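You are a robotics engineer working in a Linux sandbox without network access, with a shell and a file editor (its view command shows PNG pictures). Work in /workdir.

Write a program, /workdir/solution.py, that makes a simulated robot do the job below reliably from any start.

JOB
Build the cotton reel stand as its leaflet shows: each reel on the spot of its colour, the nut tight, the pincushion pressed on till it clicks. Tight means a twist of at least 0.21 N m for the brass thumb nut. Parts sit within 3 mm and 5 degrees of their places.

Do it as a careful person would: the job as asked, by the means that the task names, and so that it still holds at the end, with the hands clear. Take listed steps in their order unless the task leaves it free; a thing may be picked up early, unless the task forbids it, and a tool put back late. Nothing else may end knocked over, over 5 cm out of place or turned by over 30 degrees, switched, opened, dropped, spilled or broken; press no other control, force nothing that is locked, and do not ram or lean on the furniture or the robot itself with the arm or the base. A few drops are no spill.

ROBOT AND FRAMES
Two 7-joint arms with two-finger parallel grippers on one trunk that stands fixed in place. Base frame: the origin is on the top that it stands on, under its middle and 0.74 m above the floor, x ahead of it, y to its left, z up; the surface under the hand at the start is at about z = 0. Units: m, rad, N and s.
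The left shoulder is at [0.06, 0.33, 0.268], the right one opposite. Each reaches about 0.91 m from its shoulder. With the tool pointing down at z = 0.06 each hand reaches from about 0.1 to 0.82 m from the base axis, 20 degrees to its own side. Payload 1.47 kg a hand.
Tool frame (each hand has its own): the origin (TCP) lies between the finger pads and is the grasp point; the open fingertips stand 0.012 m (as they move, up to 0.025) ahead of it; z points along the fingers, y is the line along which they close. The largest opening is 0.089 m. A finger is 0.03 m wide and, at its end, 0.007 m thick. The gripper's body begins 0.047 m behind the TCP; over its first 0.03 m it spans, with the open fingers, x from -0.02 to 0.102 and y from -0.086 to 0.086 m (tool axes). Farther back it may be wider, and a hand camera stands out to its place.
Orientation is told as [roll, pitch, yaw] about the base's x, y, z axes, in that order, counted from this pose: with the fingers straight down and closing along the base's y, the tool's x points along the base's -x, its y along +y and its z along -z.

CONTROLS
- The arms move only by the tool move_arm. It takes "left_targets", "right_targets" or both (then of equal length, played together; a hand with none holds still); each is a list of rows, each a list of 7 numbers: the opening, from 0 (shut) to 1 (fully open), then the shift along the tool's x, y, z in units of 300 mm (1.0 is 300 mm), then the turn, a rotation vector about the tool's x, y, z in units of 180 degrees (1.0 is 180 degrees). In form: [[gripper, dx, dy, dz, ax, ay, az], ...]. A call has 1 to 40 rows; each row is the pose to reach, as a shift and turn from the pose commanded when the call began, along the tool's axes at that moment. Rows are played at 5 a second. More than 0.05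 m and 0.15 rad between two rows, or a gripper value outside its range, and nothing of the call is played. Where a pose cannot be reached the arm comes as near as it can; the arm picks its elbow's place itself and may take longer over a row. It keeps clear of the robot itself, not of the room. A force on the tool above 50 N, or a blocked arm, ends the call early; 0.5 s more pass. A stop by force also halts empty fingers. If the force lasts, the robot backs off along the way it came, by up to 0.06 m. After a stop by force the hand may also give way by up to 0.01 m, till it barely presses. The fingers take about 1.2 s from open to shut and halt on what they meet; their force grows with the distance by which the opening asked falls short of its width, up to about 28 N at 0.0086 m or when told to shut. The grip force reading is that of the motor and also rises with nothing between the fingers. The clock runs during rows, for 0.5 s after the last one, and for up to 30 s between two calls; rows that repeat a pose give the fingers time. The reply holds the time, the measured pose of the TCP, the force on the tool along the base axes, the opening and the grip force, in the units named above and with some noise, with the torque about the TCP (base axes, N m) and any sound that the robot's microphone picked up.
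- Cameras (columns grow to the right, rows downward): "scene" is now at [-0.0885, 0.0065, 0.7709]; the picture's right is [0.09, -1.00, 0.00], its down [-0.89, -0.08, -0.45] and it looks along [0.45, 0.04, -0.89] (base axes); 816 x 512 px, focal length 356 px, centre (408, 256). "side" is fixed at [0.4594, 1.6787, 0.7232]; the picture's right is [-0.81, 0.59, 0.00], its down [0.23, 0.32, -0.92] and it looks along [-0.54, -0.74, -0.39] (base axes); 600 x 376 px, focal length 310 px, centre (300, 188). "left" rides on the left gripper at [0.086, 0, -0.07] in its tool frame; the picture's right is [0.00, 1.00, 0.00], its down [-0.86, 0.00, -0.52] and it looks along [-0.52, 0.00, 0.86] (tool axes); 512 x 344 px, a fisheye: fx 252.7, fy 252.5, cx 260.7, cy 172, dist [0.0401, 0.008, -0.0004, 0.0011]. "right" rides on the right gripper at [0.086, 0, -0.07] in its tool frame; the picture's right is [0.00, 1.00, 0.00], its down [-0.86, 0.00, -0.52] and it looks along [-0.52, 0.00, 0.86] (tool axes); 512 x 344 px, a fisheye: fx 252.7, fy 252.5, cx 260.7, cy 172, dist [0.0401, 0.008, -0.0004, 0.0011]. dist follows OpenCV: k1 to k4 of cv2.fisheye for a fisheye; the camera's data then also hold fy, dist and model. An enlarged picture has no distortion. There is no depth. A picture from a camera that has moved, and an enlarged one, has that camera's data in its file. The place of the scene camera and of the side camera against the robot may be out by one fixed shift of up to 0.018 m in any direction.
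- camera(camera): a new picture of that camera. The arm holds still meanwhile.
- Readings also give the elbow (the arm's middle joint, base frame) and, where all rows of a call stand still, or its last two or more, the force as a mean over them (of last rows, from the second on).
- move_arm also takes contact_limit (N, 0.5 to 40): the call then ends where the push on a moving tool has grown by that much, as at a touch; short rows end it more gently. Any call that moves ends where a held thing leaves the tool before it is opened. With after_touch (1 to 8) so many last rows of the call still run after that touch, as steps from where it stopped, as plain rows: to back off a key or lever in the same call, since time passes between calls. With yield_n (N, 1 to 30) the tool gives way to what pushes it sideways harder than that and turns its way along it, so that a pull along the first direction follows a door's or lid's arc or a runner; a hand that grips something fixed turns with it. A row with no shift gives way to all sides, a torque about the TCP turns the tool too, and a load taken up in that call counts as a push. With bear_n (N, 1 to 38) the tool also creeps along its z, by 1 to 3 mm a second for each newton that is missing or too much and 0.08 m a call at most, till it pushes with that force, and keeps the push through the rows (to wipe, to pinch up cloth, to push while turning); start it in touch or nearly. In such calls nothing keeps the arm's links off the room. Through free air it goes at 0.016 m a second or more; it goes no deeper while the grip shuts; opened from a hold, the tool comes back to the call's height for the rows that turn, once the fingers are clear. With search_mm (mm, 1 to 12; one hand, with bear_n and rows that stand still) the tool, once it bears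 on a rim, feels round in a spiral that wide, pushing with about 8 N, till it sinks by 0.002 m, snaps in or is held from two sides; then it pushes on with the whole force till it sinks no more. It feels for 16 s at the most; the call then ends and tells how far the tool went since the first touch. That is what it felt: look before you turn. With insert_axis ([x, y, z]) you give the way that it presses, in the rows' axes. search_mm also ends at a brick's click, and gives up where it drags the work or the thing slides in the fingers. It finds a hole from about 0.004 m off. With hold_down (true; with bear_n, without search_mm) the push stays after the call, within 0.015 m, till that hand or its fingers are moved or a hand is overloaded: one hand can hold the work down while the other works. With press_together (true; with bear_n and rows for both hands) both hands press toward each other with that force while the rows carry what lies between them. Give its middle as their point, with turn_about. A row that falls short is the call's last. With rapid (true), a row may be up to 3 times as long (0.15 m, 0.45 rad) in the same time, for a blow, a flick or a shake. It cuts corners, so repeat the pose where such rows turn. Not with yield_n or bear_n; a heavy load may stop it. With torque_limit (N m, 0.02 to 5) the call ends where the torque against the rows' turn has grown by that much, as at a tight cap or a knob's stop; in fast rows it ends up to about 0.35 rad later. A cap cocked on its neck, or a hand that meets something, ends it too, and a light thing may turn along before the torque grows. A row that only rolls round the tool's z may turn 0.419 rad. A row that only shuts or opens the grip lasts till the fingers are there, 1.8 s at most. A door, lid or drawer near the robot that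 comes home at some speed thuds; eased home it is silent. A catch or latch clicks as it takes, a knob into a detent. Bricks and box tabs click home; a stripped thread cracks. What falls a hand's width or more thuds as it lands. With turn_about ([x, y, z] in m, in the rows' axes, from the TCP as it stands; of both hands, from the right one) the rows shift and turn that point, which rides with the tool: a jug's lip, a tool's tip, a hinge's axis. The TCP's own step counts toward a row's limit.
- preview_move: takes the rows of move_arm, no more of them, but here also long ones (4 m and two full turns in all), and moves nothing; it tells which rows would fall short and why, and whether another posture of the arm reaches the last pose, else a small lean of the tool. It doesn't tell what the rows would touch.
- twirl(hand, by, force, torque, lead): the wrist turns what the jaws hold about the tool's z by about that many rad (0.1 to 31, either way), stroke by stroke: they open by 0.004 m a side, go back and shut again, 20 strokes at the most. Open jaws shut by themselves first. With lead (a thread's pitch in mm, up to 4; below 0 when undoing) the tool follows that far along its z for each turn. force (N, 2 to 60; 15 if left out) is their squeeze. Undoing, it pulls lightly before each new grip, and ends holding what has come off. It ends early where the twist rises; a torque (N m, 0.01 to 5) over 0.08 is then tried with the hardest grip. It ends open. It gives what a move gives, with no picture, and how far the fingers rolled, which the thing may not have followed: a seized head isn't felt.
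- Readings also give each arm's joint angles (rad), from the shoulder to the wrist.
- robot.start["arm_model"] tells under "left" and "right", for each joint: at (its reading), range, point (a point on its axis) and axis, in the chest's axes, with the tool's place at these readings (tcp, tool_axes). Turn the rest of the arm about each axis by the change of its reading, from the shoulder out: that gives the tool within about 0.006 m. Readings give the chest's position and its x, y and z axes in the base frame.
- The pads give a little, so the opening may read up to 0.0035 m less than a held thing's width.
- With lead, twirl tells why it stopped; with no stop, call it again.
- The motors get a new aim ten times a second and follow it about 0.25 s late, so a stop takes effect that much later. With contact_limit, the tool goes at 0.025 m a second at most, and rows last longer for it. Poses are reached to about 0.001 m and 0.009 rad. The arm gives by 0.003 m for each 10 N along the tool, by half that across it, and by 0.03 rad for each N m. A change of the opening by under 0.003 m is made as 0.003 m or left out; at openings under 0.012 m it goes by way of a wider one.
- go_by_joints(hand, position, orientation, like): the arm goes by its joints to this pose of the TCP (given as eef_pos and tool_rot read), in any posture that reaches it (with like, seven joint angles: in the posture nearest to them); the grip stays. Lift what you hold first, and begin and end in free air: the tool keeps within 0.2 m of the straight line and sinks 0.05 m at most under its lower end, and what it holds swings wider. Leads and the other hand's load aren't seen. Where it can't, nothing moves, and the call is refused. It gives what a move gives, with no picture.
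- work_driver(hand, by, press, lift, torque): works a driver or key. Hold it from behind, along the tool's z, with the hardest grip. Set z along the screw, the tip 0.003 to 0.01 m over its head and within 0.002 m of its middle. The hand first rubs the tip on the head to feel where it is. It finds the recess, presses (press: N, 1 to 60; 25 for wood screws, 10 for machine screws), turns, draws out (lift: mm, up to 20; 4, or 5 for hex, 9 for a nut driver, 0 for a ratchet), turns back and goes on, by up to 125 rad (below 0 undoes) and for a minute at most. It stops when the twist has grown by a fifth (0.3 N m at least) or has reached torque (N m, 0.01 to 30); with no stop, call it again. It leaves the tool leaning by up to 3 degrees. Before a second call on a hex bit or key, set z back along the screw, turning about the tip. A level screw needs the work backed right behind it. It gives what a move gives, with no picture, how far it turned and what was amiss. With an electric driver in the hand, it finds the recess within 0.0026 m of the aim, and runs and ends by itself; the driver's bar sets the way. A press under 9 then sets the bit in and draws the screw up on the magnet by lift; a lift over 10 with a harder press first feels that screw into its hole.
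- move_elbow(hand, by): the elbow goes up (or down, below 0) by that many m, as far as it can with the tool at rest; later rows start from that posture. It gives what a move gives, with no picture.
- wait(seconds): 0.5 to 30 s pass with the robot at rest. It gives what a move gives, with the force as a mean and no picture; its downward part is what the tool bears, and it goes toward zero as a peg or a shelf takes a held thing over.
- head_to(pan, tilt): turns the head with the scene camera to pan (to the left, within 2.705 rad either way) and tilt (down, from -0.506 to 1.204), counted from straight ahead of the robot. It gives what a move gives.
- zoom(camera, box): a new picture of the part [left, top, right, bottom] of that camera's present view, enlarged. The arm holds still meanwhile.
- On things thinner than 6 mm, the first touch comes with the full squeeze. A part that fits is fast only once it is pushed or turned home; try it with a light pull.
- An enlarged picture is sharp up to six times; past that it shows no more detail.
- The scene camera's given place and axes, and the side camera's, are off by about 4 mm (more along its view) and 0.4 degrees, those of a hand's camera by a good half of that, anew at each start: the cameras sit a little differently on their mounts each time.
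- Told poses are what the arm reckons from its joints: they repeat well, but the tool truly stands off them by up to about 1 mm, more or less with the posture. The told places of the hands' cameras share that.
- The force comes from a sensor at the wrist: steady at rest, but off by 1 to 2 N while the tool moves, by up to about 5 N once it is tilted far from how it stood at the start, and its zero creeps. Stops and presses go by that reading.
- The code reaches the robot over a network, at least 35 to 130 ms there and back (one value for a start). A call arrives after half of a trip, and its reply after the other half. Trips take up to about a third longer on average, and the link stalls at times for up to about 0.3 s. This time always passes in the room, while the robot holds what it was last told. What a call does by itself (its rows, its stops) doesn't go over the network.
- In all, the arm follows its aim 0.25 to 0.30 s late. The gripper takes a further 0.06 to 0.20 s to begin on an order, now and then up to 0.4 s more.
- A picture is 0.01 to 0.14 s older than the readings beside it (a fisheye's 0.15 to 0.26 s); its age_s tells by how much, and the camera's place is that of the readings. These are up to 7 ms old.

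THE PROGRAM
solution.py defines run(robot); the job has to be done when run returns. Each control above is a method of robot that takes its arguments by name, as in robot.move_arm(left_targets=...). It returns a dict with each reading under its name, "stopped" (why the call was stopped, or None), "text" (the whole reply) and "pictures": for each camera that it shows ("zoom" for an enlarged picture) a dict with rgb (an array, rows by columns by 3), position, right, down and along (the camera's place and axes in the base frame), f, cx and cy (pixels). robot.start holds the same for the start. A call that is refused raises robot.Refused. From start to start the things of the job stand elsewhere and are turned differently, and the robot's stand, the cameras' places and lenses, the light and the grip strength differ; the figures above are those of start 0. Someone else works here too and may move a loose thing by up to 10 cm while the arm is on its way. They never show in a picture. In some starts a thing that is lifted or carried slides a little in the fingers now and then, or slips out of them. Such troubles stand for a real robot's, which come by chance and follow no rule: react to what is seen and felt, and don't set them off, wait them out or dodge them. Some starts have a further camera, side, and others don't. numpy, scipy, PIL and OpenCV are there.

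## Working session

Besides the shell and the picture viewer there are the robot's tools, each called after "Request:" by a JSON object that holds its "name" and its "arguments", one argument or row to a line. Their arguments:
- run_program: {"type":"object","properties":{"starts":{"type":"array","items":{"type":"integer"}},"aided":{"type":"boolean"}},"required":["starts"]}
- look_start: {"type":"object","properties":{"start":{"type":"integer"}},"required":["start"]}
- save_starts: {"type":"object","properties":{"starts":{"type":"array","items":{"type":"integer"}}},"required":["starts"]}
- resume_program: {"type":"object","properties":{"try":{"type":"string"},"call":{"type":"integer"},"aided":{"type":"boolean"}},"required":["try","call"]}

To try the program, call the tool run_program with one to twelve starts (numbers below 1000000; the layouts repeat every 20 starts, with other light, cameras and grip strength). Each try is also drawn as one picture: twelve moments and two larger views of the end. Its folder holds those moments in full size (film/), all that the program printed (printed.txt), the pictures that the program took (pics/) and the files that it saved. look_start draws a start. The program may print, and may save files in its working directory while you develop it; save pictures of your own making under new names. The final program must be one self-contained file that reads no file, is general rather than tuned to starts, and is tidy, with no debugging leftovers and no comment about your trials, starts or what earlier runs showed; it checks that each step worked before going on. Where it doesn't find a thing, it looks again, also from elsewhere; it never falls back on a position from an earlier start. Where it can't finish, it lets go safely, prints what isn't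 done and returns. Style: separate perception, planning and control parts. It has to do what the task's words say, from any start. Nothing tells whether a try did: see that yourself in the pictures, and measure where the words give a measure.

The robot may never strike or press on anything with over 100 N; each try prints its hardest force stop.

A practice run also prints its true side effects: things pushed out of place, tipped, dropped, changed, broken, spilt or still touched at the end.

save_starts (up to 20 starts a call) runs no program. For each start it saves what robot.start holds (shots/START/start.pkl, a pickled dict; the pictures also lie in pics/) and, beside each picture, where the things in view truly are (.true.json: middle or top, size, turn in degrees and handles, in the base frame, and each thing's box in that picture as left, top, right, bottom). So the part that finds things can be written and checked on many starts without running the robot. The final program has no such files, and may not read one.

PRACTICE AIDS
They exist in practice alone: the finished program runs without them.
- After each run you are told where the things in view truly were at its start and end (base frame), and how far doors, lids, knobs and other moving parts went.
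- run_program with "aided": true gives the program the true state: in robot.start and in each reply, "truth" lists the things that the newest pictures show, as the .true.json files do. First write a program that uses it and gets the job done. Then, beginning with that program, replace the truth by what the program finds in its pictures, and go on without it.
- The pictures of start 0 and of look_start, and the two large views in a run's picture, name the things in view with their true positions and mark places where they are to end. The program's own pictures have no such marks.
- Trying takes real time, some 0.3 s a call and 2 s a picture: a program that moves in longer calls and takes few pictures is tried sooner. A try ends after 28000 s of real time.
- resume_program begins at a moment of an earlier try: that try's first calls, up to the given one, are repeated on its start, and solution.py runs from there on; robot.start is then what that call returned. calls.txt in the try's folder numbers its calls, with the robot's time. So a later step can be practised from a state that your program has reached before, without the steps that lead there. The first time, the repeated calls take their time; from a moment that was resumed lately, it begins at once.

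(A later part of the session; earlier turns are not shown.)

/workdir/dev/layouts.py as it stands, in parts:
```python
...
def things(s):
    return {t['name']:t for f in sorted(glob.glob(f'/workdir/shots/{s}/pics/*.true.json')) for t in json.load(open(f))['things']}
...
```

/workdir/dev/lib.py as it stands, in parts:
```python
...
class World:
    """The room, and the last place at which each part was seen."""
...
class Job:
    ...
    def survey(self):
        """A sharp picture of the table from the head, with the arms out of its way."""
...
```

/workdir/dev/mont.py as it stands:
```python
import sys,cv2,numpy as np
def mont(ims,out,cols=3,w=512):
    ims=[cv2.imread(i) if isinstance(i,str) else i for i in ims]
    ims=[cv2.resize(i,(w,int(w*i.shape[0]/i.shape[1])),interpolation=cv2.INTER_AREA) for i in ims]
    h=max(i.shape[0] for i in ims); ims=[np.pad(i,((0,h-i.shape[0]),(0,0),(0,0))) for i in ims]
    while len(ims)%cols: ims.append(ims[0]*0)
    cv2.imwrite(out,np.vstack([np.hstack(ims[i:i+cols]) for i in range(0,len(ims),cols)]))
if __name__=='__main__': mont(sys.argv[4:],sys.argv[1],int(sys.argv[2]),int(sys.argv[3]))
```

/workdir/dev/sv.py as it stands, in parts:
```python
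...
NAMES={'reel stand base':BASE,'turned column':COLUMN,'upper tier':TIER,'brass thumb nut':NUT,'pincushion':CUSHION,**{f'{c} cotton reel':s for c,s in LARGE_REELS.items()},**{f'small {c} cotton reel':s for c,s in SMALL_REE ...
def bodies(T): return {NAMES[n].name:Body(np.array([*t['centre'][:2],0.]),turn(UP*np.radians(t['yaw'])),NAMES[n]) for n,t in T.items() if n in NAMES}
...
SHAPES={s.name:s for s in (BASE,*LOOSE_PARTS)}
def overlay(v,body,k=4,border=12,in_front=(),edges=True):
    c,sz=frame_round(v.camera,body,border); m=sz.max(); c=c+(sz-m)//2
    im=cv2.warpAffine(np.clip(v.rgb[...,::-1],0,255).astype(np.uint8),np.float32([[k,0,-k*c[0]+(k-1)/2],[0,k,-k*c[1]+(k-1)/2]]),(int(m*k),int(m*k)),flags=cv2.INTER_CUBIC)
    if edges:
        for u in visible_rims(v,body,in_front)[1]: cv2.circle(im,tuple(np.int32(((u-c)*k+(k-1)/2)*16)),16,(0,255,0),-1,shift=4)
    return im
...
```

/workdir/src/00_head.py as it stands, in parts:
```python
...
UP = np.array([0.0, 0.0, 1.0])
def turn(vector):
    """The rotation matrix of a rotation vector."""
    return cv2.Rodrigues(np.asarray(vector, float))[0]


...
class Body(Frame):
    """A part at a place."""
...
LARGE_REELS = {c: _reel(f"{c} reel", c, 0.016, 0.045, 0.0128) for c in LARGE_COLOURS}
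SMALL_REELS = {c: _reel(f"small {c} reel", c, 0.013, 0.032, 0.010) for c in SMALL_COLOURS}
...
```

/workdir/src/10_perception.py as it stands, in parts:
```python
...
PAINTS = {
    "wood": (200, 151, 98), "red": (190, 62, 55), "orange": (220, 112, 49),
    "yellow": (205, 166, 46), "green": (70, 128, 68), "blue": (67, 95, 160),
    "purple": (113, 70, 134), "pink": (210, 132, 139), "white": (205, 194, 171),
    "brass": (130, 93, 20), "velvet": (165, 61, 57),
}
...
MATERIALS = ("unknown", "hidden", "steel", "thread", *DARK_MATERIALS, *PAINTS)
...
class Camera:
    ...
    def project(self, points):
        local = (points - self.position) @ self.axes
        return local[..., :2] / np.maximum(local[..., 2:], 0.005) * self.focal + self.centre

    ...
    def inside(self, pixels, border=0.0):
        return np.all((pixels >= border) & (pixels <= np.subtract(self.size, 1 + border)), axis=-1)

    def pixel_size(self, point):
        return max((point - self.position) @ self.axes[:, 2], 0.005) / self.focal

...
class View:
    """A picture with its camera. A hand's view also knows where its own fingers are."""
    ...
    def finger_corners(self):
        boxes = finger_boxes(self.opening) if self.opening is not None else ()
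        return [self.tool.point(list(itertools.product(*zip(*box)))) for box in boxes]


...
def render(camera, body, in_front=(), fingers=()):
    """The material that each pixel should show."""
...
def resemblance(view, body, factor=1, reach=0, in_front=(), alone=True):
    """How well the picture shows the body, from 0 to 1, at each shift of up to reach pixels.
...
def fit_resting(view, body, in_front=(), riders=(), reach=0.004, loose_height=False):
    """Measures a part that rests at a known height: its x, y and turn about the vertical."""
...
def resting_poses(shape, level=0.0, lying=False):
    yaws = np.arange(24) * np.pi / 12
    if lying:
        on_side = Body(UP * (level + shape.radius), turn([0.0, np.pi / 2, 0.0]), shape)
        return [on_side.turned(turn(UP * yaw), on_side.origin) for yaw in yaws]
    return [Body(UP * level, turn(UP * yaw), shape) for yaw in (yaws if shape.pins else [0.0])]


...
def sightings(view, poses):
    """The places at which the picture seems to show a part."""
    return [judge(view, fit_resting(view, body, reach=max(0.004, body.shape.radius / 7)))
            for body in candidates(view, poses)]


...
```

Request:
{"name": "run_program", "arguments": {
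  "starts": [0,9,13],
  "aided": true
}}

```text
start 0: the program ran to its end; ended at 767 s after 477 calls; force stops 0; side effects: none; picture: runs/013_start0/film.png
truly, at the start (base frame, m): reel stand base middle [0.328, 0.01, 0.09], turned -90.0 degrees; red cotton reel middle [0.538, 0.308, 0.023], turned 118.0 degrees; orange cotton reel middle [0.239, 0.161, 0.023], turned 82.0 degrees; yellow cotton reel middle [0.178, 0.149, 0.023], turned -92.0 degrees; green cotton reel middle [0.433, 0.262, 0.023], turned -12.0 degrees; blue cotton reel middle [0.399, 0.34, 0.023], turned 106.0 degrees; purple cotton reel middle [0.205, 0.218, 0.023], turned 113.0 degrees; small white cotton reel middle [0.252, -0.148, 0.016], turned 126.0 degrees; small black cotton reel middle [0.317, 0.144, 0.016], turned -45.0 degrees; small pink cotton reel middle [0.308, -0.111, 0.016], turned 3.0 degrees; turned column middle [0.513, 0.236, 0.04], turned 107.0 degrees; upper tier middle [0.135, -0.057, 0.022], turned -126.0 degrees; brass thumb nut middle [0.287, -0.266, 0.007], turned 40.0 degrees; pincushion middle [0.372, -0.303, 0.019], turned 131.0 degrees; reel stand leaflet middle [0.531, -0.035, 0.133], turned -90.0 degrees; red peg middle [0.408, 0.53, 0.065], turned 90.0 degrees
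truly, at the end (base frame, m): reel stand base middle [0.328, 0.01, 0.09], turned -90.0 degrees; red cotton reel middle [0.328, -0.054, 0.049], turned 82.0 degrees; orange cotton reel middle [0.384, -0.022, 0.049], turned -81.0 degrees; yellow cotton reel middle [0.384, 0.043, 0.049], turned -44.0 degrees; green cotton reel middle [0.328, 0.074, 0.049], turned 15.0 degrees; blue cotton reel middle [0.273, 0.043, 0.049], turned 162.0 degrees; purple cotton reel middle [0.273, -0.022, 0.049], turned 96.0 degrees; small white cotton reel middle [0.346, -0.023, 0.13], turned -143.0 degrees; small black cotton reel middle [0.347, 0.042, 0.13], turned 127.0 degrees; small pink cotton reel middle [0.308, -0.111, 0.016], turned 3.0 degrees; turned column middle [0.328, 0.01, 0.066], turned 114.0 degrees; upper tier middle [0.328, 0.01, 0.128], turned -90.0 degrees; brass thumb nut middle [0.287, -0.266, 0.007], turned 40.0 degrees; pincushion middle [0.372, -0.303, 0.019], turned 131.0 degrees; red peg middle [0.351, 0.53, 0.065], turned 90.0 degrees; red peg middle [0.351, 0.59, 0.065], turned 90.0 degrees
Trying again: the small pink reel is not where it was.
Stopped because the small pink reel can't be found. Not done: the small pink reel is not in its place; the thumb nut is not in its place; the pincushion is not in its place; the nut is not tight.

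start 9: the program ran to its end; ended at 295 s after 165 calls; force stops 0; side effects: none; picture: runs/013_start9/film.png
truly, at the start (base frame, m): reel stand base middle [0.378, 0.06, 0.09], turned -90.0 degrees; red cotton reel middle [0.198, 0.093, 0.023], turned 114.0 degrees; orange cotton reel middle [0.358, 0.359, 0.023], turned -58.0 degrees; yellow cotton reel middle [0.201, 0.185, 0.023], turned -41.0 degrees; green cotton reel middle [0.456, 0.385, 0.023], turned 149.0 degrees; blue cotton reel middle [0.471, -0.096, 0.023], turned -12.0 degrees; purple cotton reel middle [0.246, 0.017, 0.023], turned -81.0 degrees; small white cotton reel middle [0.491, -0.215, 0.016], turned 133.0 degrees; small black cotton reel middle [0.168, -0.039, 0.016], turned 113.0 degrees; small pink cotton reel middle [0.254, -0.235, 0.016], turned 64.0 degrees; turned column middle [0.457, 0.253, 0.04], turned 127.0 degrees; upper tier middle [0.336, -0.116, 0.022], turned 91.0 degrees; brass thumb nut middle [0.231, -0.065, 0.007], turned -116.0 degrees; pincushion middle [0.522, -0.305, 0.019], turned -95.0 degrees; reel stand leaflet middle [0.627, 0.06, 0.133], turned -90.0 degrees
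truly, at the end (base frame, m): reel stand base middle [0.378, 0.06, 0.09], turned -90.0 degrees; red cotton reel middle [0.198, 0.093, 0.023], turned 114.0 degrees; orange cotton reel middle [0.358, 0.359, 0.023], turned -58.0 degrees; yellow cotton reel middle [0.201, 0.185, 0.023], turned -41.0 degrees; green cotton reel middle [0.456, 0.385, 0.023], turned 149.0 degrees; blue cotton reel middle [0.471, -0.096, 0.023], turned -12.0 degrees; purple cotton reel middle [0.246, 0.017, 0.023], turned -81.0 degrees; small white cotton reel middle [0.491, -0.215, 0.016], turned 133.0 degrees; small black cotton reel middle [0.168, -0.039, 0.016], turned 113.0 degrees; small pink cotton reel middle [0.254, -0.235, 0.016], turned 64.0 degrees; turned column middle [0.457, 0.253, 0.04], turned 127.0 degrees; upper tier middle [0.336, -0.116, 0.022], turned 91.0 degrees; brass thumb nut middle [0.231, -0.065, 0.007], turned -116.0 degrees; pincushion middle [0.522, -0.305, 0.019], turned -95.0 degrees; red peg middle [0.401, 0.58, 0.065], turned 90.0 degrees
Stopped because the green reel can't be found. Not done: the column is not in its place; the red reel is not in its place; the orange reel is not in its place; the yellow reel is not in its place; the green reel is not in its place; the blue reel is not in its place; the purple reel is not in its place; the upper tier is not in its place; the small white reel is not in its place; the small black reel is not in its place; the small pink reel is not in its place; the thumb nut is not in its place; the pincushion is not in its place; the nut is not tight.

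start 13: the program ran to its end; ended at 943 s after 487 calls; force stops 0; side effects: none; picture: runs/013_start13/film.png
truly, at the start (base frame, m): reel stand base middle [0.379, -0.034, 0.09], turned -97.0 degrees; red cotton reel middle [0.357, 0.348, 0.023], turned 9.0 degrees; orange cotton reel middle [0.312, 0.218, 0.023], turned -16.0 degrees; yellow cotton reel middle [0.494, 0.282, 0.023], turned -85.0 degrees; green cotton reel middle [0.314, 0.149, 0.023], turned -22.0 degrees; blue cotton reel middle [0.402, 0.288, 0.023], turned -54.0 degrees; purple cotton reel middle [0.206, -0.053, 0.023], turned 127.0 degrees; small white cotton reel middle [0.448, -0.196, 0.016], turned -145.0 degrees; small black cotton reel middle [0.177, 0.064, 0.016], turned 99.0 degrees; small pink cotton reel middle [0.456, 0.096, 0.016], turned -70.0 degrees; turned column middle [0.264, 0.352, 0.04], turned 167.0 degrees; upper tier middle [0.332, -0.216, 0.022], turned -79.0 degrees; brass thumb nut middle [0.214, -0.125, 0.007], turned 141.0 degrees; pincushion middle [0.537, -0.27, 0.019], turned -58.0 degrees; reel stand leaflet middle [0.604, 0.002, 0.133], turned -90.0 degrees; red peg middle [0.401, 0.58, 0.065], turned 90.0 degrees
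truly, at the end (base frame, m): reel stand base middle [0.379, -0.034, 0.09], turned -97.0 degrees; red cotton reel middle [0.372, -0.098, 0.049], turned -19.0 degrees; orange cotton reel middle [0.43, -0.072, 0.049], turned -73.0 degrees; yellow cotton reel middle [0.438, -0.008, 0.049], turned -130.0 degrees; green cotton reel middle [0.386, 0.03, 0.049], turned 8.0 degrees; blue cotton reel middle [0.328, 0.004, 0.049], turned 7.0 degrees; purple cotton reel middle [0.32, -0.06, 0.049], turned 67.0 degrees; small white cotton reel middle [0.395, -0.069, 0.13], turned -82.0 degrees; small black cotton reel middle [0.401, -0.005, 0.13], turned 7.0 degrees; small pink cotton reel middle [0.343, -0.03, 0.13], turned -84.0 degrees; turned column middle [0.379, -0.034, 0.066], turned 154.0 degrees; upper tier middle [0.379, -0.034, 0.128], turned -96.0 degrees; brass thumb nut middle [0.379, -0.034, 0.157], turned 116.0 degrees; pincushion middle [0.537, -0.27, 0.019], turned -58.0 degrees; red peg middle [0.401, 0.58, 0.065], turned 90.0 degrees
Trying again: the nut is not tight yet (the twist at the wrist rose to the torque asked for).
Trying again: the nut is not tight yet (the twist at the wrist rose to the torque asked for).
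Trying again: the pincushion is not between the fingers.
Trying again: the pincushion is not between the fingers.
Trying again: the pincushion is not between the fingers.
Trying again: the pincushion is not between the fingers.
Trying again: the pincushion is not between the fingers.
Trying again: the pincushion is not between the fingers.
Trying again: the pincushion is not between the fingers.
Stopped because 7 attempts at one step failed. Not done: the pincushion is not in its place.
```

```bash
cd /workdir; cat runs/013_start13/trace.txt | cut -c1-330 | head -150
```

```text
[ 30   53.5] calib 4 [1.8, -3.5, -1.6, -2.5, -0.2, 2.6] base [ 0.3788 -0.0338  0.    ] -96.8 miss 0.1
[ 54   85.7] calib 4 [-1.0, 2.1, -3.8, -2.1, -3.2, -0.3] base [ 0.3795 -0.0343  0.    ] -96.8 miss 0.1
[ 57  115.2] shift [8.7, -5.3, -6.3] walls (0.7460000000000002, -0.554)
[ 57  115.2] == mount column
[ 63  131.3] grasp left tilt -0.3 yaw -75 [0.2647 0.3529 0.    ]
[ 67  136.8]     measure column sup 0.96 n 101 d [-0.2, 0.1, -0.1] rot [0.0, 0.0, 0.0]
[ 69  138.3]     measure column sup 0.81 n 88 d [-0.3, 0.4, -0.1] rot [0.0, 0.0, 0.0]
[ 76  147.7]     line_up column sup 0.68 n 85 d [0.2, -0.1, -0.2] rot [-0.1, -0.0, 0.0]
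[ 76  147.7]     track base sup 1.0 n 240 d [-0.6, 0.6, 0.0] rot [0.0, 0.0, -0.0]
[ 81  157.8]     confirm column sup 0.6 n 103 d [0.3, -0.7, -3.3] rot [0.0, 0.0, 0.0]
[ 81  157.8]     judge 0.83
[ 84  165.2] == mount red reel
[ 88  171.4] grasp left tilt -0.0 yaw -90 [ 0.3571  0.349  -0.    ]
[ 92  176.5]     measure red reel sup 0.84 n 233 d [0.3, -0.2, 0.0] rot [0.0, 0.0, 0.0]
[ 94  178.2]     measure red reel sup 0.84 n 208 d [0.2, -0.2, 0.0] rot [0.0, 0.0, 0.0]
[101  188.2]     line_up red reel sup 0.8 n 238 d [-0.9, 0.0, 0.5] rot [-0.3, 0.2, 0.0]
[101  188.2]     track base sup 0.77 n 320 d [-0.1, -0.1, 0.0] rot [0.0, 0.0, 0.0]
[106  194.9]     confirm red reel sup 0.88 n 281 d [0.1, 0.1, -0.0] rot [0.0, 0.0, 0.0]
[106  194.9]     judge 0.84
[115  208.2] == mount orange reel
[121  216.2] grasp left tilt -0.0 yaw -120 [ 0.3117  0.2188 -0.    ]
[125  221.4]     measure orange r sup 0.9 n 217 d [-0.1, 0.2, 0.0] rot [0.0, 0.0, 0.0]
[127  223.1]     measure orange r sup 0.86 n 192 d [0.3, -0.2, 0.0] rot [0.0, 0.0, 0.0]
[134  231.3]     line_up orange r sup 0.97 n 231 d [-0.2, 0.1, -0.1] rot [0.0, 0.4, -0.0]
[134  231.3]     track base sup 0.99 n 161 d [-0.1, 0.1, 0.0] rot [0.0, 0.0, 0.0]
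[139  237.8]     confirm orange r sup 0.95 n 272 d [0.1, 0.6, 0.1] rot [0.0, 0.0, 0.0]
[139  237.8]     judge 0.94
[144  246.7] == mount yellow reel
[147  252.5] grasp left tilt -0.0 yaw 90 [ 0.494   0.2826 -0.    ]
[151  257.1]     measure yellow r sup 0.82 n 247 d [1.3, -0.5, -0.0] rot [0.0, 0.0, 0.0]
[153  258.7]     measure yellow r sup 0.69 n 215 d [0.6, -0.3, -0.0] rot [0.0, 0.0, 0.0]
[157  264.2]     line_up yellow r sup 0.87 n 238 d [-0.8, 0.0, 0.2] rot [0.4, -0.4, -0.0]
[157  264.2]     track base sup 0.74 n 765 d [0.1, -0.3, 0.0] rot [0.0, 0.0, -0.1]
[162  270.7]     confirm yellow r sup 0.87 n 276 d [0.4, 1.1, -0.1] rot [0.0, 0.0, 0.0]
[162  270.7]     judge 0.85
[165  277.5] == mount green reel
[171  285.8] grasp left tilt -0.0 yaw 90 [ 0.3144  0.1497 -0.    ]
[175  290.5]     measure green re sup 0.77 n 244 d [0.8, -0.1, -0.0] rot [0.0, 0.0, 0.0]
[177  292.1]     measure green re sup 0.62 n 206 d [0.8, -0.4, -0.0] rot [0.0, 0.0, 0.0]
[181  296.8]     line_up green re sup 0.74 n 217 d [-0.8, 0.0, 0.2] rot [0.6, 0.3, 0.0]
[181  296.8]     track base sup 0.7 n 1042 d [0.1, 0.0, 0.0] rot [0.0, 0.0, 0.0]
[186  303.4]     confirm green re sup 0.79 n 279 d [-0.2, 0.5, 0.2] rot [0.0, 0.0, 0.0]
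[186  303.4]     judge 0.69
[189  309.9] == mount blue reel
[195  323.6] grasp left tilt -0.0 yaw 120 [0.4027 0.2882 0.    ]
[199  328.2]     measure blue ree sup 0.88 n 215 d [0.6, -0.0, -0.0] rot [0.0, 0.0, 0.0]
[201  329.8]     measure blue ree sup 0.7 n 193 d [0.9, -0.1, 0.0] rot [0.0, 0.0, 0.0]
[208  337.8]     line_up blue ree sup 0.71 n 218 d [0.8, 0.2, 0.4] rot [-0.1, -0.5, -0.0]
[208  337.8]     track base sup 0.72 n 1138 d [-0.0, 0.4, 0.0] rot [0.0, 0.0, -0.1]
[213  344.6]     confirm blue ree sup 0.79 n 282 d [0.9, -0.4, 0.0] rot [0.0, 0.0, 0.0]
[213  344.6]     judge 0.72
[219  353.6] == mount purple reel
[226  363.8] grasp right tilt -0.0 yaw -120 [ 0.207 -0.053 -0.   ]
[230  369.3]     measure purple r sup 0.91 n 226 d [0.0, 0.1, 0.0] rot [0.0, 0.0, 0.0]
[232  370.9]     measure purple r sup 0.87 n 188 d [0.1, 0.8, 0.0] rot [0.0, 0.0, 0.0]
[236  376.4]     line_up purple r sup 0.83 n 222 d [-0.5, 0.1, 0.1] rot [0.0, 0.4, 0.0]
[236  376.4]     track base sup 0.67 n 1364 d [0.2, -0.8, 0.0] rot [0.0, 0.0, 0.0]
[241  383.2]     confirm purple r sup 0.78 n 283 d [0.2, -1.1, 0.1] rot [0.0, 0.0, 0.0]
[241  383.2]     judge 0.73
[244  389.5] == mount upper tier
[247  393.9] grasp right tilt -0.0 yaw 165 [ 0.3327 -0.2167  0.    ]
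[251  399.1]     measure upper ti sup 0.87 n 181 d [-0.3, 0.1, -0.0] rot [0.0, 0.0, 0.1]
[253  400.7]     measure upper ti sup 0.92 n 182 d [-0.1, 0.9, -0.0] rot [0.0, 0.0, -2.8]
[260  408.6]     line_up upper ti sup 0.89 n 182 d [-0.4, 0.0, 0.5] rot [0.1, 0.2, -0.1]
[260  408.6]     track base sup 0.78 n 1018 d [0.1, -0.0, 0.0] rot [0.0, 0.0, 0.1]
[265  417.0]     confirm upper ti sup 0.81 n 249 d [0.5, -0.3, -0.7] rot [0.0, 0.0, -0.1]
[265  417.0]     judge 0.83
[268  424.0] == mount small white reel
[272  430.8] grasp right tilt -0.0 yaw 60 [ 0.4484 -0.1963  0.    ]
[276  435.9]     measure small wh sup 0.98 n 244 d [-0.1, 0.3, -0.0] rot [0.0, 0.0, 0.0]
[278  437.6]     measure small wh sup 0.93 n 204 d [-0.4, -0.3, 0.0] rot [0.0, 0.0, 0.0]
[282  443.4]     line_up small wh sup 0.68 n 217 d [0.3, 0.1, -0.4] rot [0.3, 0.2, 0.0]
[282  443.4]     track upper ti sup 0.97 n 92 d [0.2, 0.2, 0.0] rot [0.0, 0.0, 0.1]
[287  449.6]     confirm small wh sup 0.96 n 274 d [0.5, -0.7, 0.0] rot [0.0, 0.0, 0.0]
[287  449.6]     judge 0.96
[290  455.4] == mount small black reel
[299  466.9] grasp left tilt -0.0 yaw 150 [0.1781 0.0637 0.    ]
[303  471.2]     measure small bl sup 0.96 n 252 d [0.7, 0.0, 0.0] rot [0.0, 0.0, 0.0]
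[305  472.9]     measure small bl sup 0.79 n 230 d [0.4, -0.8, 0.0] rot [0.0, 0.0, 0.0]
[309  479.8]     line_up small bl sup 0.98 n 237 d [-0.9, 0.0, 0.6] rot [0.2, -0.1, 0.0]
[309  479.8]     track upper ti sup 0.86 n 483 d [-0.5, 0.3, 0.0] rot [0.0, 0.0, 0.1]
[314  485.8]     confirm small bl sup 0.94 n 283 d [0.1, -0.2, -0.3] rot [0.0, 0.0, 0.0]
[314  485.8]     judge 0.93
[320  495.3] == mount small pink reel
[326  503.9] grasp left tilt -0.0 yaw 15 [ 0.4564  0.0958 -0.    ]
[330  508.5]     measure small pi sup 0.93 n 250 d [0.1, -0.8, 0.0] rot [0.0, 0.0, 0.0]
[332  510.7]     measure small pi sup 0.88 n 233 d [0.5, 0.1, -0.0] rot [0.0, 0.0, 0.0]
[336  516.2]     line_up small pi sup 0.83 n 239 d [-0.6, -0.0, 0.4] rot [0.0, -0.4, 0.0]
[336  516.2]     track upper ti sup 0.99 n 110 d [-0.1, -0.2, 0.0] rot [0.0, 0.0, 0.0]
[341  522.8]     confirm small pi sup 0.97 n 269 d [0.5, 0.1, -0.1] rot [0.0, 0.0, 0.0]
[341  522.8]     judge 0.96
[344  529.4] == mount thumb nut
[350  537.7] grasp right tilt -0.0 yaw 120 [ 0.215  -0.1253  0.    ]
[354  541.9]     measure thumb nu sup 0.84 n 101 d [0.3, -0.1, -0.0] rot [0.0, 0.0, 0.0]
[356  543.5]     measure thumb nu sup 0.94 n 85 d [-0.1, -0.4, 0.0] rot [0.0, 0.0, 0.0]
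[360  548.7]     line_up thumb nu sup 0.99 n 85 d [0.1, 0.0, -0.3] rot [0.4, 0.2, 0.0]
[360  548.7]     track upper ti sup 0.9 n 940 d [0.6, -0.1, 0.0] rot [0.0, 0.0, -0.0]
[365  555.0]     confirm thumb nu sup 0.75 n 101 d [0.0, -0.3, 1.5] rot [0.0, 0.0, 0.0]
[365  555.0]     judge 0.82
[375  568.1]     track upper ti sup 0.91 n 1005 d [0.1, -0.3, 0.0] rot [0.0, 0.0, -0.0]
[378  610.6]   * twirl {'hand': 'right', 'by': 9.0, 'torque': 0.32, 'lead': 1.25} [0.3789, -0.034, 0.1825] F [-0.4, 0.3, -0.3] open 0.0419 fingers rolled: 9.006 | strokes: 4
[379  650.5]   * twirl {'hand': 'right', 'by': 9.0, 'torque': 0.32, 'lead': 1.25} [0.3788, -0.0343, 0.1813] F [-0.4, 0.5, -0.5] open 0.0419 fingers rolled: 9.006 | strokes: 4
[380  691.5]   * twirl {'hand': 'right', 'by': 9.0, 'torque': 0.32, 'lead': 1.25} [0.379, -0.0343, 0.1795] F [0.0, 0.5, 0.1] open 0.0419 fingers rolled: 9.006 | strokes: 5
[381  732.3]   * twirl {'hand': 'right', 'by': 9.0, 'torque': 0.32, 'lead': 1.25} [0.3797, -0.0341, 0.178] F [-0.3, 0.4, 0.1] open 0.0419 fingers rolled: 9.006 | strokes: 5
[382  748.9]   * twirl {'hand': 'right', 'by': 9.0, 'torque': 0.32, 'lead': 1.25} [0.3789, -0.0346, 0.1778] F [-0.6, 0.4, 0.1] open 0.0419 fingers rolled: 2.094 | strokes: 3 | stopped: the twist at the wrist rose to the torque asked for
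[384  750.4]     confirm thumb nu sup 0.8 n 101 d [0.8, -0.1, 0.5] rot [0.0, 0.0, 0.0]
[384  750.4]     judge 0.72
[384  750.4] !! MISHAP the nut is not tight yet (the twist at the wrist rose to the torque asked for)
[394  763.6]     track upper ti sup 0.91 n 939 d [-0.1, -0.1, 0.0] rot [0.0, 0.0, 0.1]
[397  780.5]   * twirl {'hand': 'right', 'by': 9.0, 'torque': 0.32, 'lead': 1.25} [0.3791, -0.0339, 0.1777] F [-0.2, -0.2, -0.3] open 0.0451 fingers rolled: 0.367 | strokes: 2 | stopped: the twist at the wrist rose to the torque asked for
[399  781.9]     confirm thumb nu sup 0.81 n 103 d [-0.2, -0.1, 0.8] rot [0.0, 0.0, 0.0]
[399  781.9]     judge 0.72
[399  781.9] !! MISHAP the nut is not tight yet (the twist at the wrist rose to the torque asked for)
[409  795.5]     track upper ti sup 0.87 n 998 d [0.4, 0.3, 0.0] rot [0.0, 0.0, -0.0]
[412  821.8]   * twirl {'hand': 'right', 'by': 9.0, 'torque': 0.32, 'lead': 1.25} [0.379, -0.0352, 0.178] F [0.0, 0.4, -0.1] open 0.0451 fingers rolled: 0.384 | strokes: 2 | stopped: the twist at the wrist rose to the torque asked for
[414  823.2]     confirm thumb nu sup 0.74 n 101 d [-1.1, 1.3, -1.1] rot [0.0, 0.0, 0.0]
[414  823.2]     judge 0.8
[417  829.2] == mount pincushion
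[420  835.8] grasp right tilt -0.0 yaw -75 [ 0.5376 -0.2709  0.    ]
[424  840.1]     measure pincushi sup 0.21 n 69 d [0.3, -0.3, -0.0] rot [0.0, 0.0, 0.0]
[424  840.1] !! MISHAP the pincushion is not between the fingers
[427  845.9] == mount pincushion
[430  852.1] grasp right tilt -0.0 yaw -75 [ 0.5379 -0.2701 -0.    ]
[434  856.5]     measure pincushi sup 0.21 n 70 d [0.7, -0.1, -0.0] rot [0.0, 0.0, 0.0]
[434  856.5] !! MISHAP the pincushion is not between the fingers
[437  862.4] == mount pincushion
[440  868.8] grasp right tilt -0.0 yaw -75 [ 0.538 -0.27  -0.   ]
[444  873.0]     measure pincushi sup 0.18 n 68 d [1.2, -0.1, 0.0] rot [0.0, 0.0, 0.0]
[444  873.0] !! MISHAP the pincushion is not between the fingers
[447  878.9] == mount pincushion
[450  884.4] grasp right tilt -0.0 yaw -75 [ 0.5382 -0.2703 -0.    ]
[454  888.8]     measure pincushi sup 0.18 n 67 d [0.5, 0.0, -0.0] rot [0.0, 0.0, 0.0]
[454  888.8] !! MISHAP the pincushion is not between the fingers
[457  894.7] == mount pincushion
[460  900.9] grasp right tilt -0.0 yaw -75 [ 0.5379 -0.2702 -0.    ]
[464  905.2]     measure pincushi sup 0.21 n 69 d [0.9, 0.4, -0.0] rot [0.0, 0.0, 0.0]
[464  905.2] !! MISHAP the pincushion is not between the fingers
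[467  911.1] == mount pincushion
[470  917.0] grasp right tilt -0.0 yaw -75 [ 0.5378 -0.2703 -0.    ]
[474  921.2]     measure pincushi sup 0.19 n 71 d [0.1, 0.4, -0.0] rot [0.0, 0.0, 0.0]
[474  921.2] !! MISHAP the pincushion is not between the fingers
[477  927.1] == mount pincushion
[480  932.9] grasp right tilt -0.0 yaw -75 [ 0.5379 -0.2702 -0.    ]
[484  937.2]     measure pincushi sup 0.17 n 70 d [0.7, -0.1, 0.0] rot [0.0, 0.0, 0.0]
[484  937.2] !! MISHAP the pincushion is not between the fingers
[487  943.0] end cpu 111
```

```bash
cd /workdir/dev; cat > lk.py <<'EOF'
from sv import *
from mont import mont
def looks(run):
    L=pickle.load(open(glob.glob(f'/workdir/runs/{run}/looks.pkl')[0],'rb'))
    return L
def view(l): return View(l['pic'],l['mount'],l['opening'])
def B(t): return t and Body(t[1],t[2],SHAPES[t[0]])
def world(l):
    s=l['state']; W=World(); W.walls,W.leaflets,W.clutter=s['walls'],s['leaflets'],s['clutter']
    W.parts={SHAPES[t[0]]:B(t) for t in s['parts']}; W.mounted={SHAPES[n] for n in s['mounted']}
    return W
def held(l): return B(l['state']['held'][l['side']=='right'])
def truth(l): return {NAMES[t['name']]:t for t in l['truth'] if t['name'] in NAMES}
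def tbody(t): 
    sh=NAMES[t['name']]; return Body(np.array([*t['centre'][:2],t['foot_top_z'][0]]),turn(UP*np.radians(t['yaw'])),sh)
def bgr(l): return np.ascontiguousarray(l['pic']['rgb'][...,::-1])
def at(L,n): return next(l for l in L if l['n']==n)
EOF
cat > /tmp/a.py <<'EOF'
import sys; sys.path.insert(0,'/workdir/dev')
from lk import *
ims=[]
for run,shape in (('013_start0',SMALL_REELS['pink']),('013_start9',LARGE_REELS['green'])):
    L=looks(run); k=0
    for l in L:
        if l['tag'] in('sweep','grasp') and shape in truth(l) and (run.endswith('9') or l['n']>335):
            v=view(l); b=tbody(truth(l)[shape])
            if not v.camera.inside(v.camera.project(b.middle),15): continue
            f=fit_resting(v,b); S=sightings(v,resting_poses(shape))
            print(run,l['n'],l['tag'],round(f.support,2),round(float(resemblance(v,f.body)[0,0]),2),[round(s.score,2) for s in S])
            if k<4: ims.append(overlay(v,b,edges=False,border=25)); k+=1
mont(ims,'/tmp/m.png',4,300)
EOF
python3 /tmp/a.py; head -8 /workdir/runs/013_start9/trace.txt; grep -n -A3 "small pink" /workdir/runs/013_start0/trace.txt | head
```

```text
013_start0 339 grasp 0.63 0.52 [0.55, 0.24, 0.0, 0.0]
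013_start0 361 sweep 0.52 0.5 [0.51, 0.33, 0.42, 0.27]
013_start0 364 sweep 0.48 0.5 [0.5, 0.36, 0.0, 0.25]
013_start0 367 sweep 0.59 0.47 [0.51, 0.0, 0.26, 0.25]
013_start0 377 sweep 0.54 0.46 [0.0, 0.0, 0.39, 0.33]
013_start0 389 sweep 0.51 0.54 [0.54, 0.3, 0.0, 0.3]
013_start0 392 sweep 0.67 0.51 [0.55, 0.33, 0.28, 0.22]
013_start0 415 sweep 0.53 0.57 [0.55, 0.0, 0.27, 0.29]
013_start0 424 sweep 0.47 0.54 [0.51, 0.0, 0.31, 0.0]
013_start9 68 sweep 0.46 0.45 [0.45, 0.05]
013_start9 88 sweep 0.43 0.41 [0.42, 0.21]
013_start9 91 sweep 0.38 0.43 [0.47, 0.19]
013_start9 132 sweep 0.23 0.34 [0.32]
013_start9 141 sweep 0.47 0.4 [0.41]
013_start9 144 sweep 0.38 0.44 [0.43, 0.17, 0.2]
013_start9 154 sweep 0.29 0.5 [0.45, 0.25, 0.24]
[ 33   52.6] calib 3 [-2.4, -0.8, 0.9, -1.2, -4.8, 0.7] base [0.3788 0.0596 0.    ] -89.9 miss 0.1
[ 57   83.2] calib 4 [-2.5, -0.1, -1.4, 1.9, -1.3, 5.2] base [0.378  0.0595 0.    ] -90.1 miss 0.2
[ 60  102.4] == sweep green reel
[165  295.4] end cpu 96
84:[329  565.4] == mount small pink reel
85-[338  579.0] grasp right tilt -0.0 yaw 75 [ 0.3073 -0.1115  0.    ]
86:[339  579.0] !! MISHAP the small pink reel is not where it was
87:[343  586.9] == mount small pink reel
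88:[343  586.9] == search small pink reel
89:[355  596.2] == sweep small pink reel
90-[477  766.5] end cpu 144
```

View /tmp/m.png

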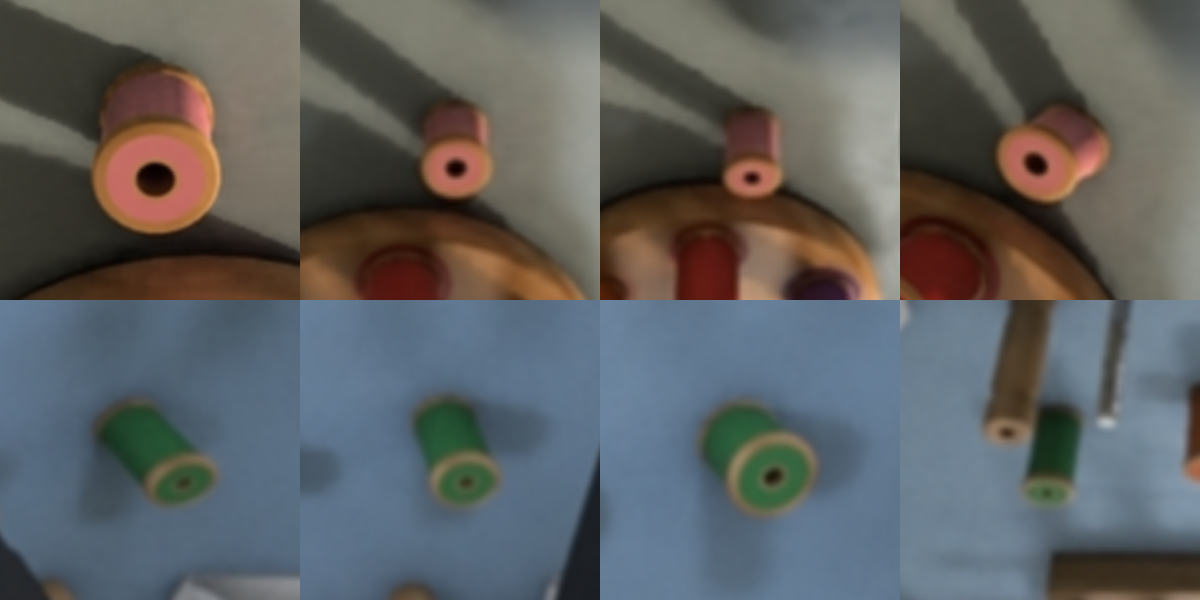

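```bash
cd /workdir/dev; cat > data.py <<'EOF'
from lk import *
import os
def dataset():
    """(start, kind, picture, mount, opening, resting true bodies, stand bodies)"""
    M=pickle.load(open('/workdir/dev/mounts.pkl','rb')); out=[]
    for s in STARTS:
        d=pickle.load(open(sorted(glob.glob(f'/workdir/runs/*_start{s}/survey.pkl'))[-1],'rb'))
        for side,tag,op,p,T in d['hand']:
            m=M.get((s,side)); 
            if m is None: continue
            m=m[0] if isinstance(m,tuple) else m
            out.append((s,'hand',p,m,op,list(bodies(things(s)).values())))
    for run in sorted(glob.glob('/workdir/runs/013*')):
        s=int(run.split('start')[1])
        for l in looks(os.path.basename(run)):
            if l['tag'] in ('grasp','sweep'):
                out.append((s,'hand',l['pic'],l['mount'],l['opening'],[tbody(t) for t in truth(l).values() if t['foot_top_z'][0]<.003 and t['tilt']<3]))
    return out
EOF
cat > t_col.py <<'EOF'
from data import *
rows=[]
for s,kind,p,m,op,Bs in dataset():
    v=View(p,m,op); rgb=v.rgb
    lc=np.log(rgb[...,[0,2]]+4)-np.log(rgb[...,[1]]+4)
    for b in Bs:
        if not v.camera.inside(v.camera.project(b.middle),25) or v.camera.pixel_size(b.middle)>.0008: continue
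        f=fit_resting(v,b)
        if f.support<.4: continue
        lab=render(v.camera,f.body,[o for o in Bs if o is not b and np.linalg.norm(o.origin-v.camera.position)<np.linalg.norm(b.origin-v.camera.position)],v.finger_corners())
        own=(lab>0).astype(np.uint8); k=int(.012/v.camera.pixel_size(b.middle))
        ring=(cv2.dilate(own,np.ones((2*k+1,)*2,np.uint8))>0)&(cv2.dilate(own,np.ones((5,5),np.uint8))==0)
        br=rgb[...,1]; ring&=br>=np.median(br[ring])
        for mi in np.unique(lab):
            if MATERIALS[mi] not in PAINTS: continue
            mask=cv2.erode((lab==mi).astype(np.uint8),np.ones((3,3),np.uint8))>0
            if mask.sum()<30: continue
            rows.append((s,b.shape.name,MATERIALS[mi],np.median(rgb[mask],0),np.median(rgb[ring],0),np.median(rgb[40:300].reshape(-1,3),0),np.median(lc[40:300].reshape(-1,2),0)))
pickle.dump(rows,open('colours.pkl','wb'))
LC=lambda c: np.log(c[[0,2]]+4)-np.log(c[1]+4)
for mat in PAINTS:
    R=[r for r in rows if r[2]==mat and (mat in('wood','brass','velvet') or 'reel' in r[1])]
    a=np.array([LC(r[3]) for r in R]); ring=np.array([LC(r[4]) for r in R]); gl=np.array([r[6] for r in R])
    print(f'{mat:7s}',len(R),'mean',a.mean(0).round(2),'sd',a.std(0).round(3),'ring',(a-ring).std(0).round(3),'global',(a-gl).std(0).round(3))
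for s in sorted({r[0] for r in rows}):
    R=[r for r in rows if r[0]==s and r[2]=='wood']; g=np.array([r[6] for r in R]); w=np.array([LC(r[3]) for r in R]); q=np.array([LC(r[4]) for r in R])
    print(s,len(R),'view',np.median(g,0).round(2),'ring',np.median(q,0).round(2),q.std(0).round(2),'wood',np.median(w,0).round(2),w.std(0).round(2))
EOF
python3 t_col.py
```

```text
wood    244 mean [ 0.27 -0.41] sd [0.043 0.067] ring [0.04  0.049] global [0.171 0.186]
red     9 mean [ 1.06 -0.1 ] sd [0.072 0.052] ring [0.077 0.037] global [0.053 0.015]
orange  9 mean [ 0.64 -0.77] sd [0.043 0.141] ring [0.049 0.12 ] global [0.115 0.152]
yellow  15 mean [ 0.21 -1.21] sd [0.037 0.113] ring [0.031 0.099] global [0.025 0.093]
green   16 mean [-0.57 -0.61] sd [0.047 0.066] ring [0.05  0.044] global [0.102 0.09 ]
blue    13 mean [-0.36  0.49] sd [0.056 0.07 ] ring [0.04  0.055] global [0.037 0.043]
purple  11 mean [0.46 0.57] sd [0.059 0.097] ring [0.049 0.087] global [0.041 0.074]
pink    18 mean [0.45 0.04] sd [0.06  0.073] ring [0.064 0.026] global [0.019 0.029]
white   20 mean [ 0.03 -0.11] sd [0.036 0.038] ring [0.05  0.034] global [0.023 0.033]
brass   14 mean [ 0.31 -1.33] sd [0.034 0.117] ring [0.042 0.101] global [0.02  0.105]
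velvet  7 mean [ 0.95 -0.02] sd [0.03  0.065] ring [0.033 0.031] global [0.028 0.034]
0 22 view [-0.03 -0.03] ring [-0.   -0.08] [0.05 0.04] wood [ 0.33 -0.43] [0.03 0.07]
1 22 view [-0.09 -0.05] ring [-0.14 -0.03] [0.04 0.02] wood [ 0.26 -0.49] [0.04 0.04]
2 23 view [-0.07  0.  ] ring [-0.09  0.01] [0.03 0.02] wood [ 0.31 -0.43] [0.02 0.04]
3 20 view [ 0.07 -0.13] ring [-0.11  0.08] [0.04 0.03] wood [ 0.27 -0.36] [0.02 0.04]
4 18 view [-0.13 -0.01] ring [-0.15  0.04] [0.02 0.02] wood [ 0.23 -0.39] [0.02 0.04]
5 16 view [-0.02 -0.03] ring [-0.17  0.07] [0.03 0.02] wood [ 0.23 -0.38] [0.02 0.03]
10 20 view [-0.1  -0.06] ring [-0.11 -0.02] [0.01 0.01] wood [ 0.29 -0.47] [0.03 0.05]
11 22 view [-0.13  0.08] ring [-0.14  0.09] [0.03 0.01] wood [ 0.23 -0.34] [0.05 0.05]
13 26 view [-0.15  0.03] ring [-0.14  0.03] [0.05 0.03] wood [ 0.24 -0.37] [0.03 0.06]
15 18 view [-0.09 -0.04] ring [-0.11 -0.01] [0.02 0.01] wood [ 0.28 -0.45] [0.02 0.03]
16 19 view [-0.08 -0.03] ring [-0.08 -0.  ] [0.02 0.03] wood [ 0.31 -0.44] [0.02 0.03]
19 18 view [-0.08  0.  ] ring [-0.12  0.07] [0.01 0.02] wood [ 0.27 -0.38] [0.01 0.04]
```

Request:
{"name": "save_starts", "arguments": {
  "starts": [100,101,102,103,104,105,106,107,108,109,110,111,112,113,114,115,116,117,118,119]
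}}

```text
shots/100: start.pkl, pics/000_scene.true.json, pics/000_right.true.json, pics/000_left.true.json, pics/000_side.true.json
shots/101: start.pkl, pics/000_scene.true.json, pics/000_right.true.json, pics/000_left.true.json, pics/000_side.true.json
shots/102: start.pkl, pics/000_scene.true.json, pics/000_right.true.json, pics/000_left.true.json, pics/000_side.true.json
shots/103: start.pkl, pics/000_scene.true.json, pics/000_right.true.json, pics/000_left.true.json, pics/000_side.true.json
shots/104: start.pkl, pics/000_scene.true.json, pics/000_right.true.json, pics/000_left.true.json, pics/000_side.true.json
shots/105: start.pkl, pics/000_scene.true.json, pics/000_right.true.json, pics/000_left.true.json, pics/000_side.true.json
shots/106: start.pkl, pics/000_scene.true.json, pics/000_right.true.json, pics/000_left.true.json, pics/000_side.true.json
shots/107: start.pkl, pics/000_scene.true.json, pics/000_right.true.json, pics/000_left.true.json, pics/000_side.true.json
shots/108: start.pkl, pics/000_scene.true.json, pics/000_right.true.json, pics/000_left.true.json, pics/000_side.true.json
shots/109: start.pkl, pics/000_scene.true.json, pics/000_right.true.json, pics/000_left.true.json, pics/000_side.true.json
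shots/110: start.pkl, pics/000_scene.true.json, pics/000_right.true.json, pics/000_left.true.json, pics/000_side.true.json
shots/111: start.pkl, pics/000_scene.true.json, pics/000_right.true.json, pics/000_left.true.json, pics/000_side.true.json
shots/112: start.pkl, pics/000_scene.true.json, pics/000_right.true.json, pics/000_left.true.json, pics/000_side.true.json
shots/113: start.pkl, pics/000_scene.true.json, pics/000_right.true.json, pics/000_left.true.json, pics/000_side.true.json
shots/114: start.pkl, pics/000_scene.true.json, pics/000_right.true.json, pics/000_left.true.json, pics/000_side.true.json
shots/115: start.pkl, pics/000_scene.true.json, pics/000_right.true.json, pics/000_left.true.json, pics/000_side.true.json
shots/116: start.pkl, pics/000_scene.true.json, pics/000_right.true.json, pics/000_left.true.json, pics/000_side.true.json
shots/117: start.pkl, pics/000_scene.true.json, pics/000_right.true.json, pics/000_left.true.json, pics/000_side.true.json
shots/118: start.pkl, pics/000_scene.true.json, pics/000_right.true.json, pics/000_left.true.json, pics/000_side.true.json
shots/119: start.pkl, pics/000_scene.true.json, pics/000_right.true.json, pics/000_left.true.json, pics/000_side.true.json
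```

```bash
cd /workdir/dev; python3 - <<'EOF'
import cv2,glob
from mont import mont
ims=[]
for s in list(range(20))+list(range(100,120)):
    f=glob.glob(f'../shots/{s}/pics/*scene.png')[0]
    import pickle,numpy as np
    st=pickle.load(open(f'../shots/{s}/start.pkl','rb'))
    im=np.ascontiguousarray(st['pictures']['scene']['rgb'][60:400,160:700,::-1]); cv2.putText(im,str(s),(5,40),0,1.4,(0,0,255),3); ims.append(im)
mont(ims,'/tmp/m.png',8,240)
EOF
```

```text
(no output)
```

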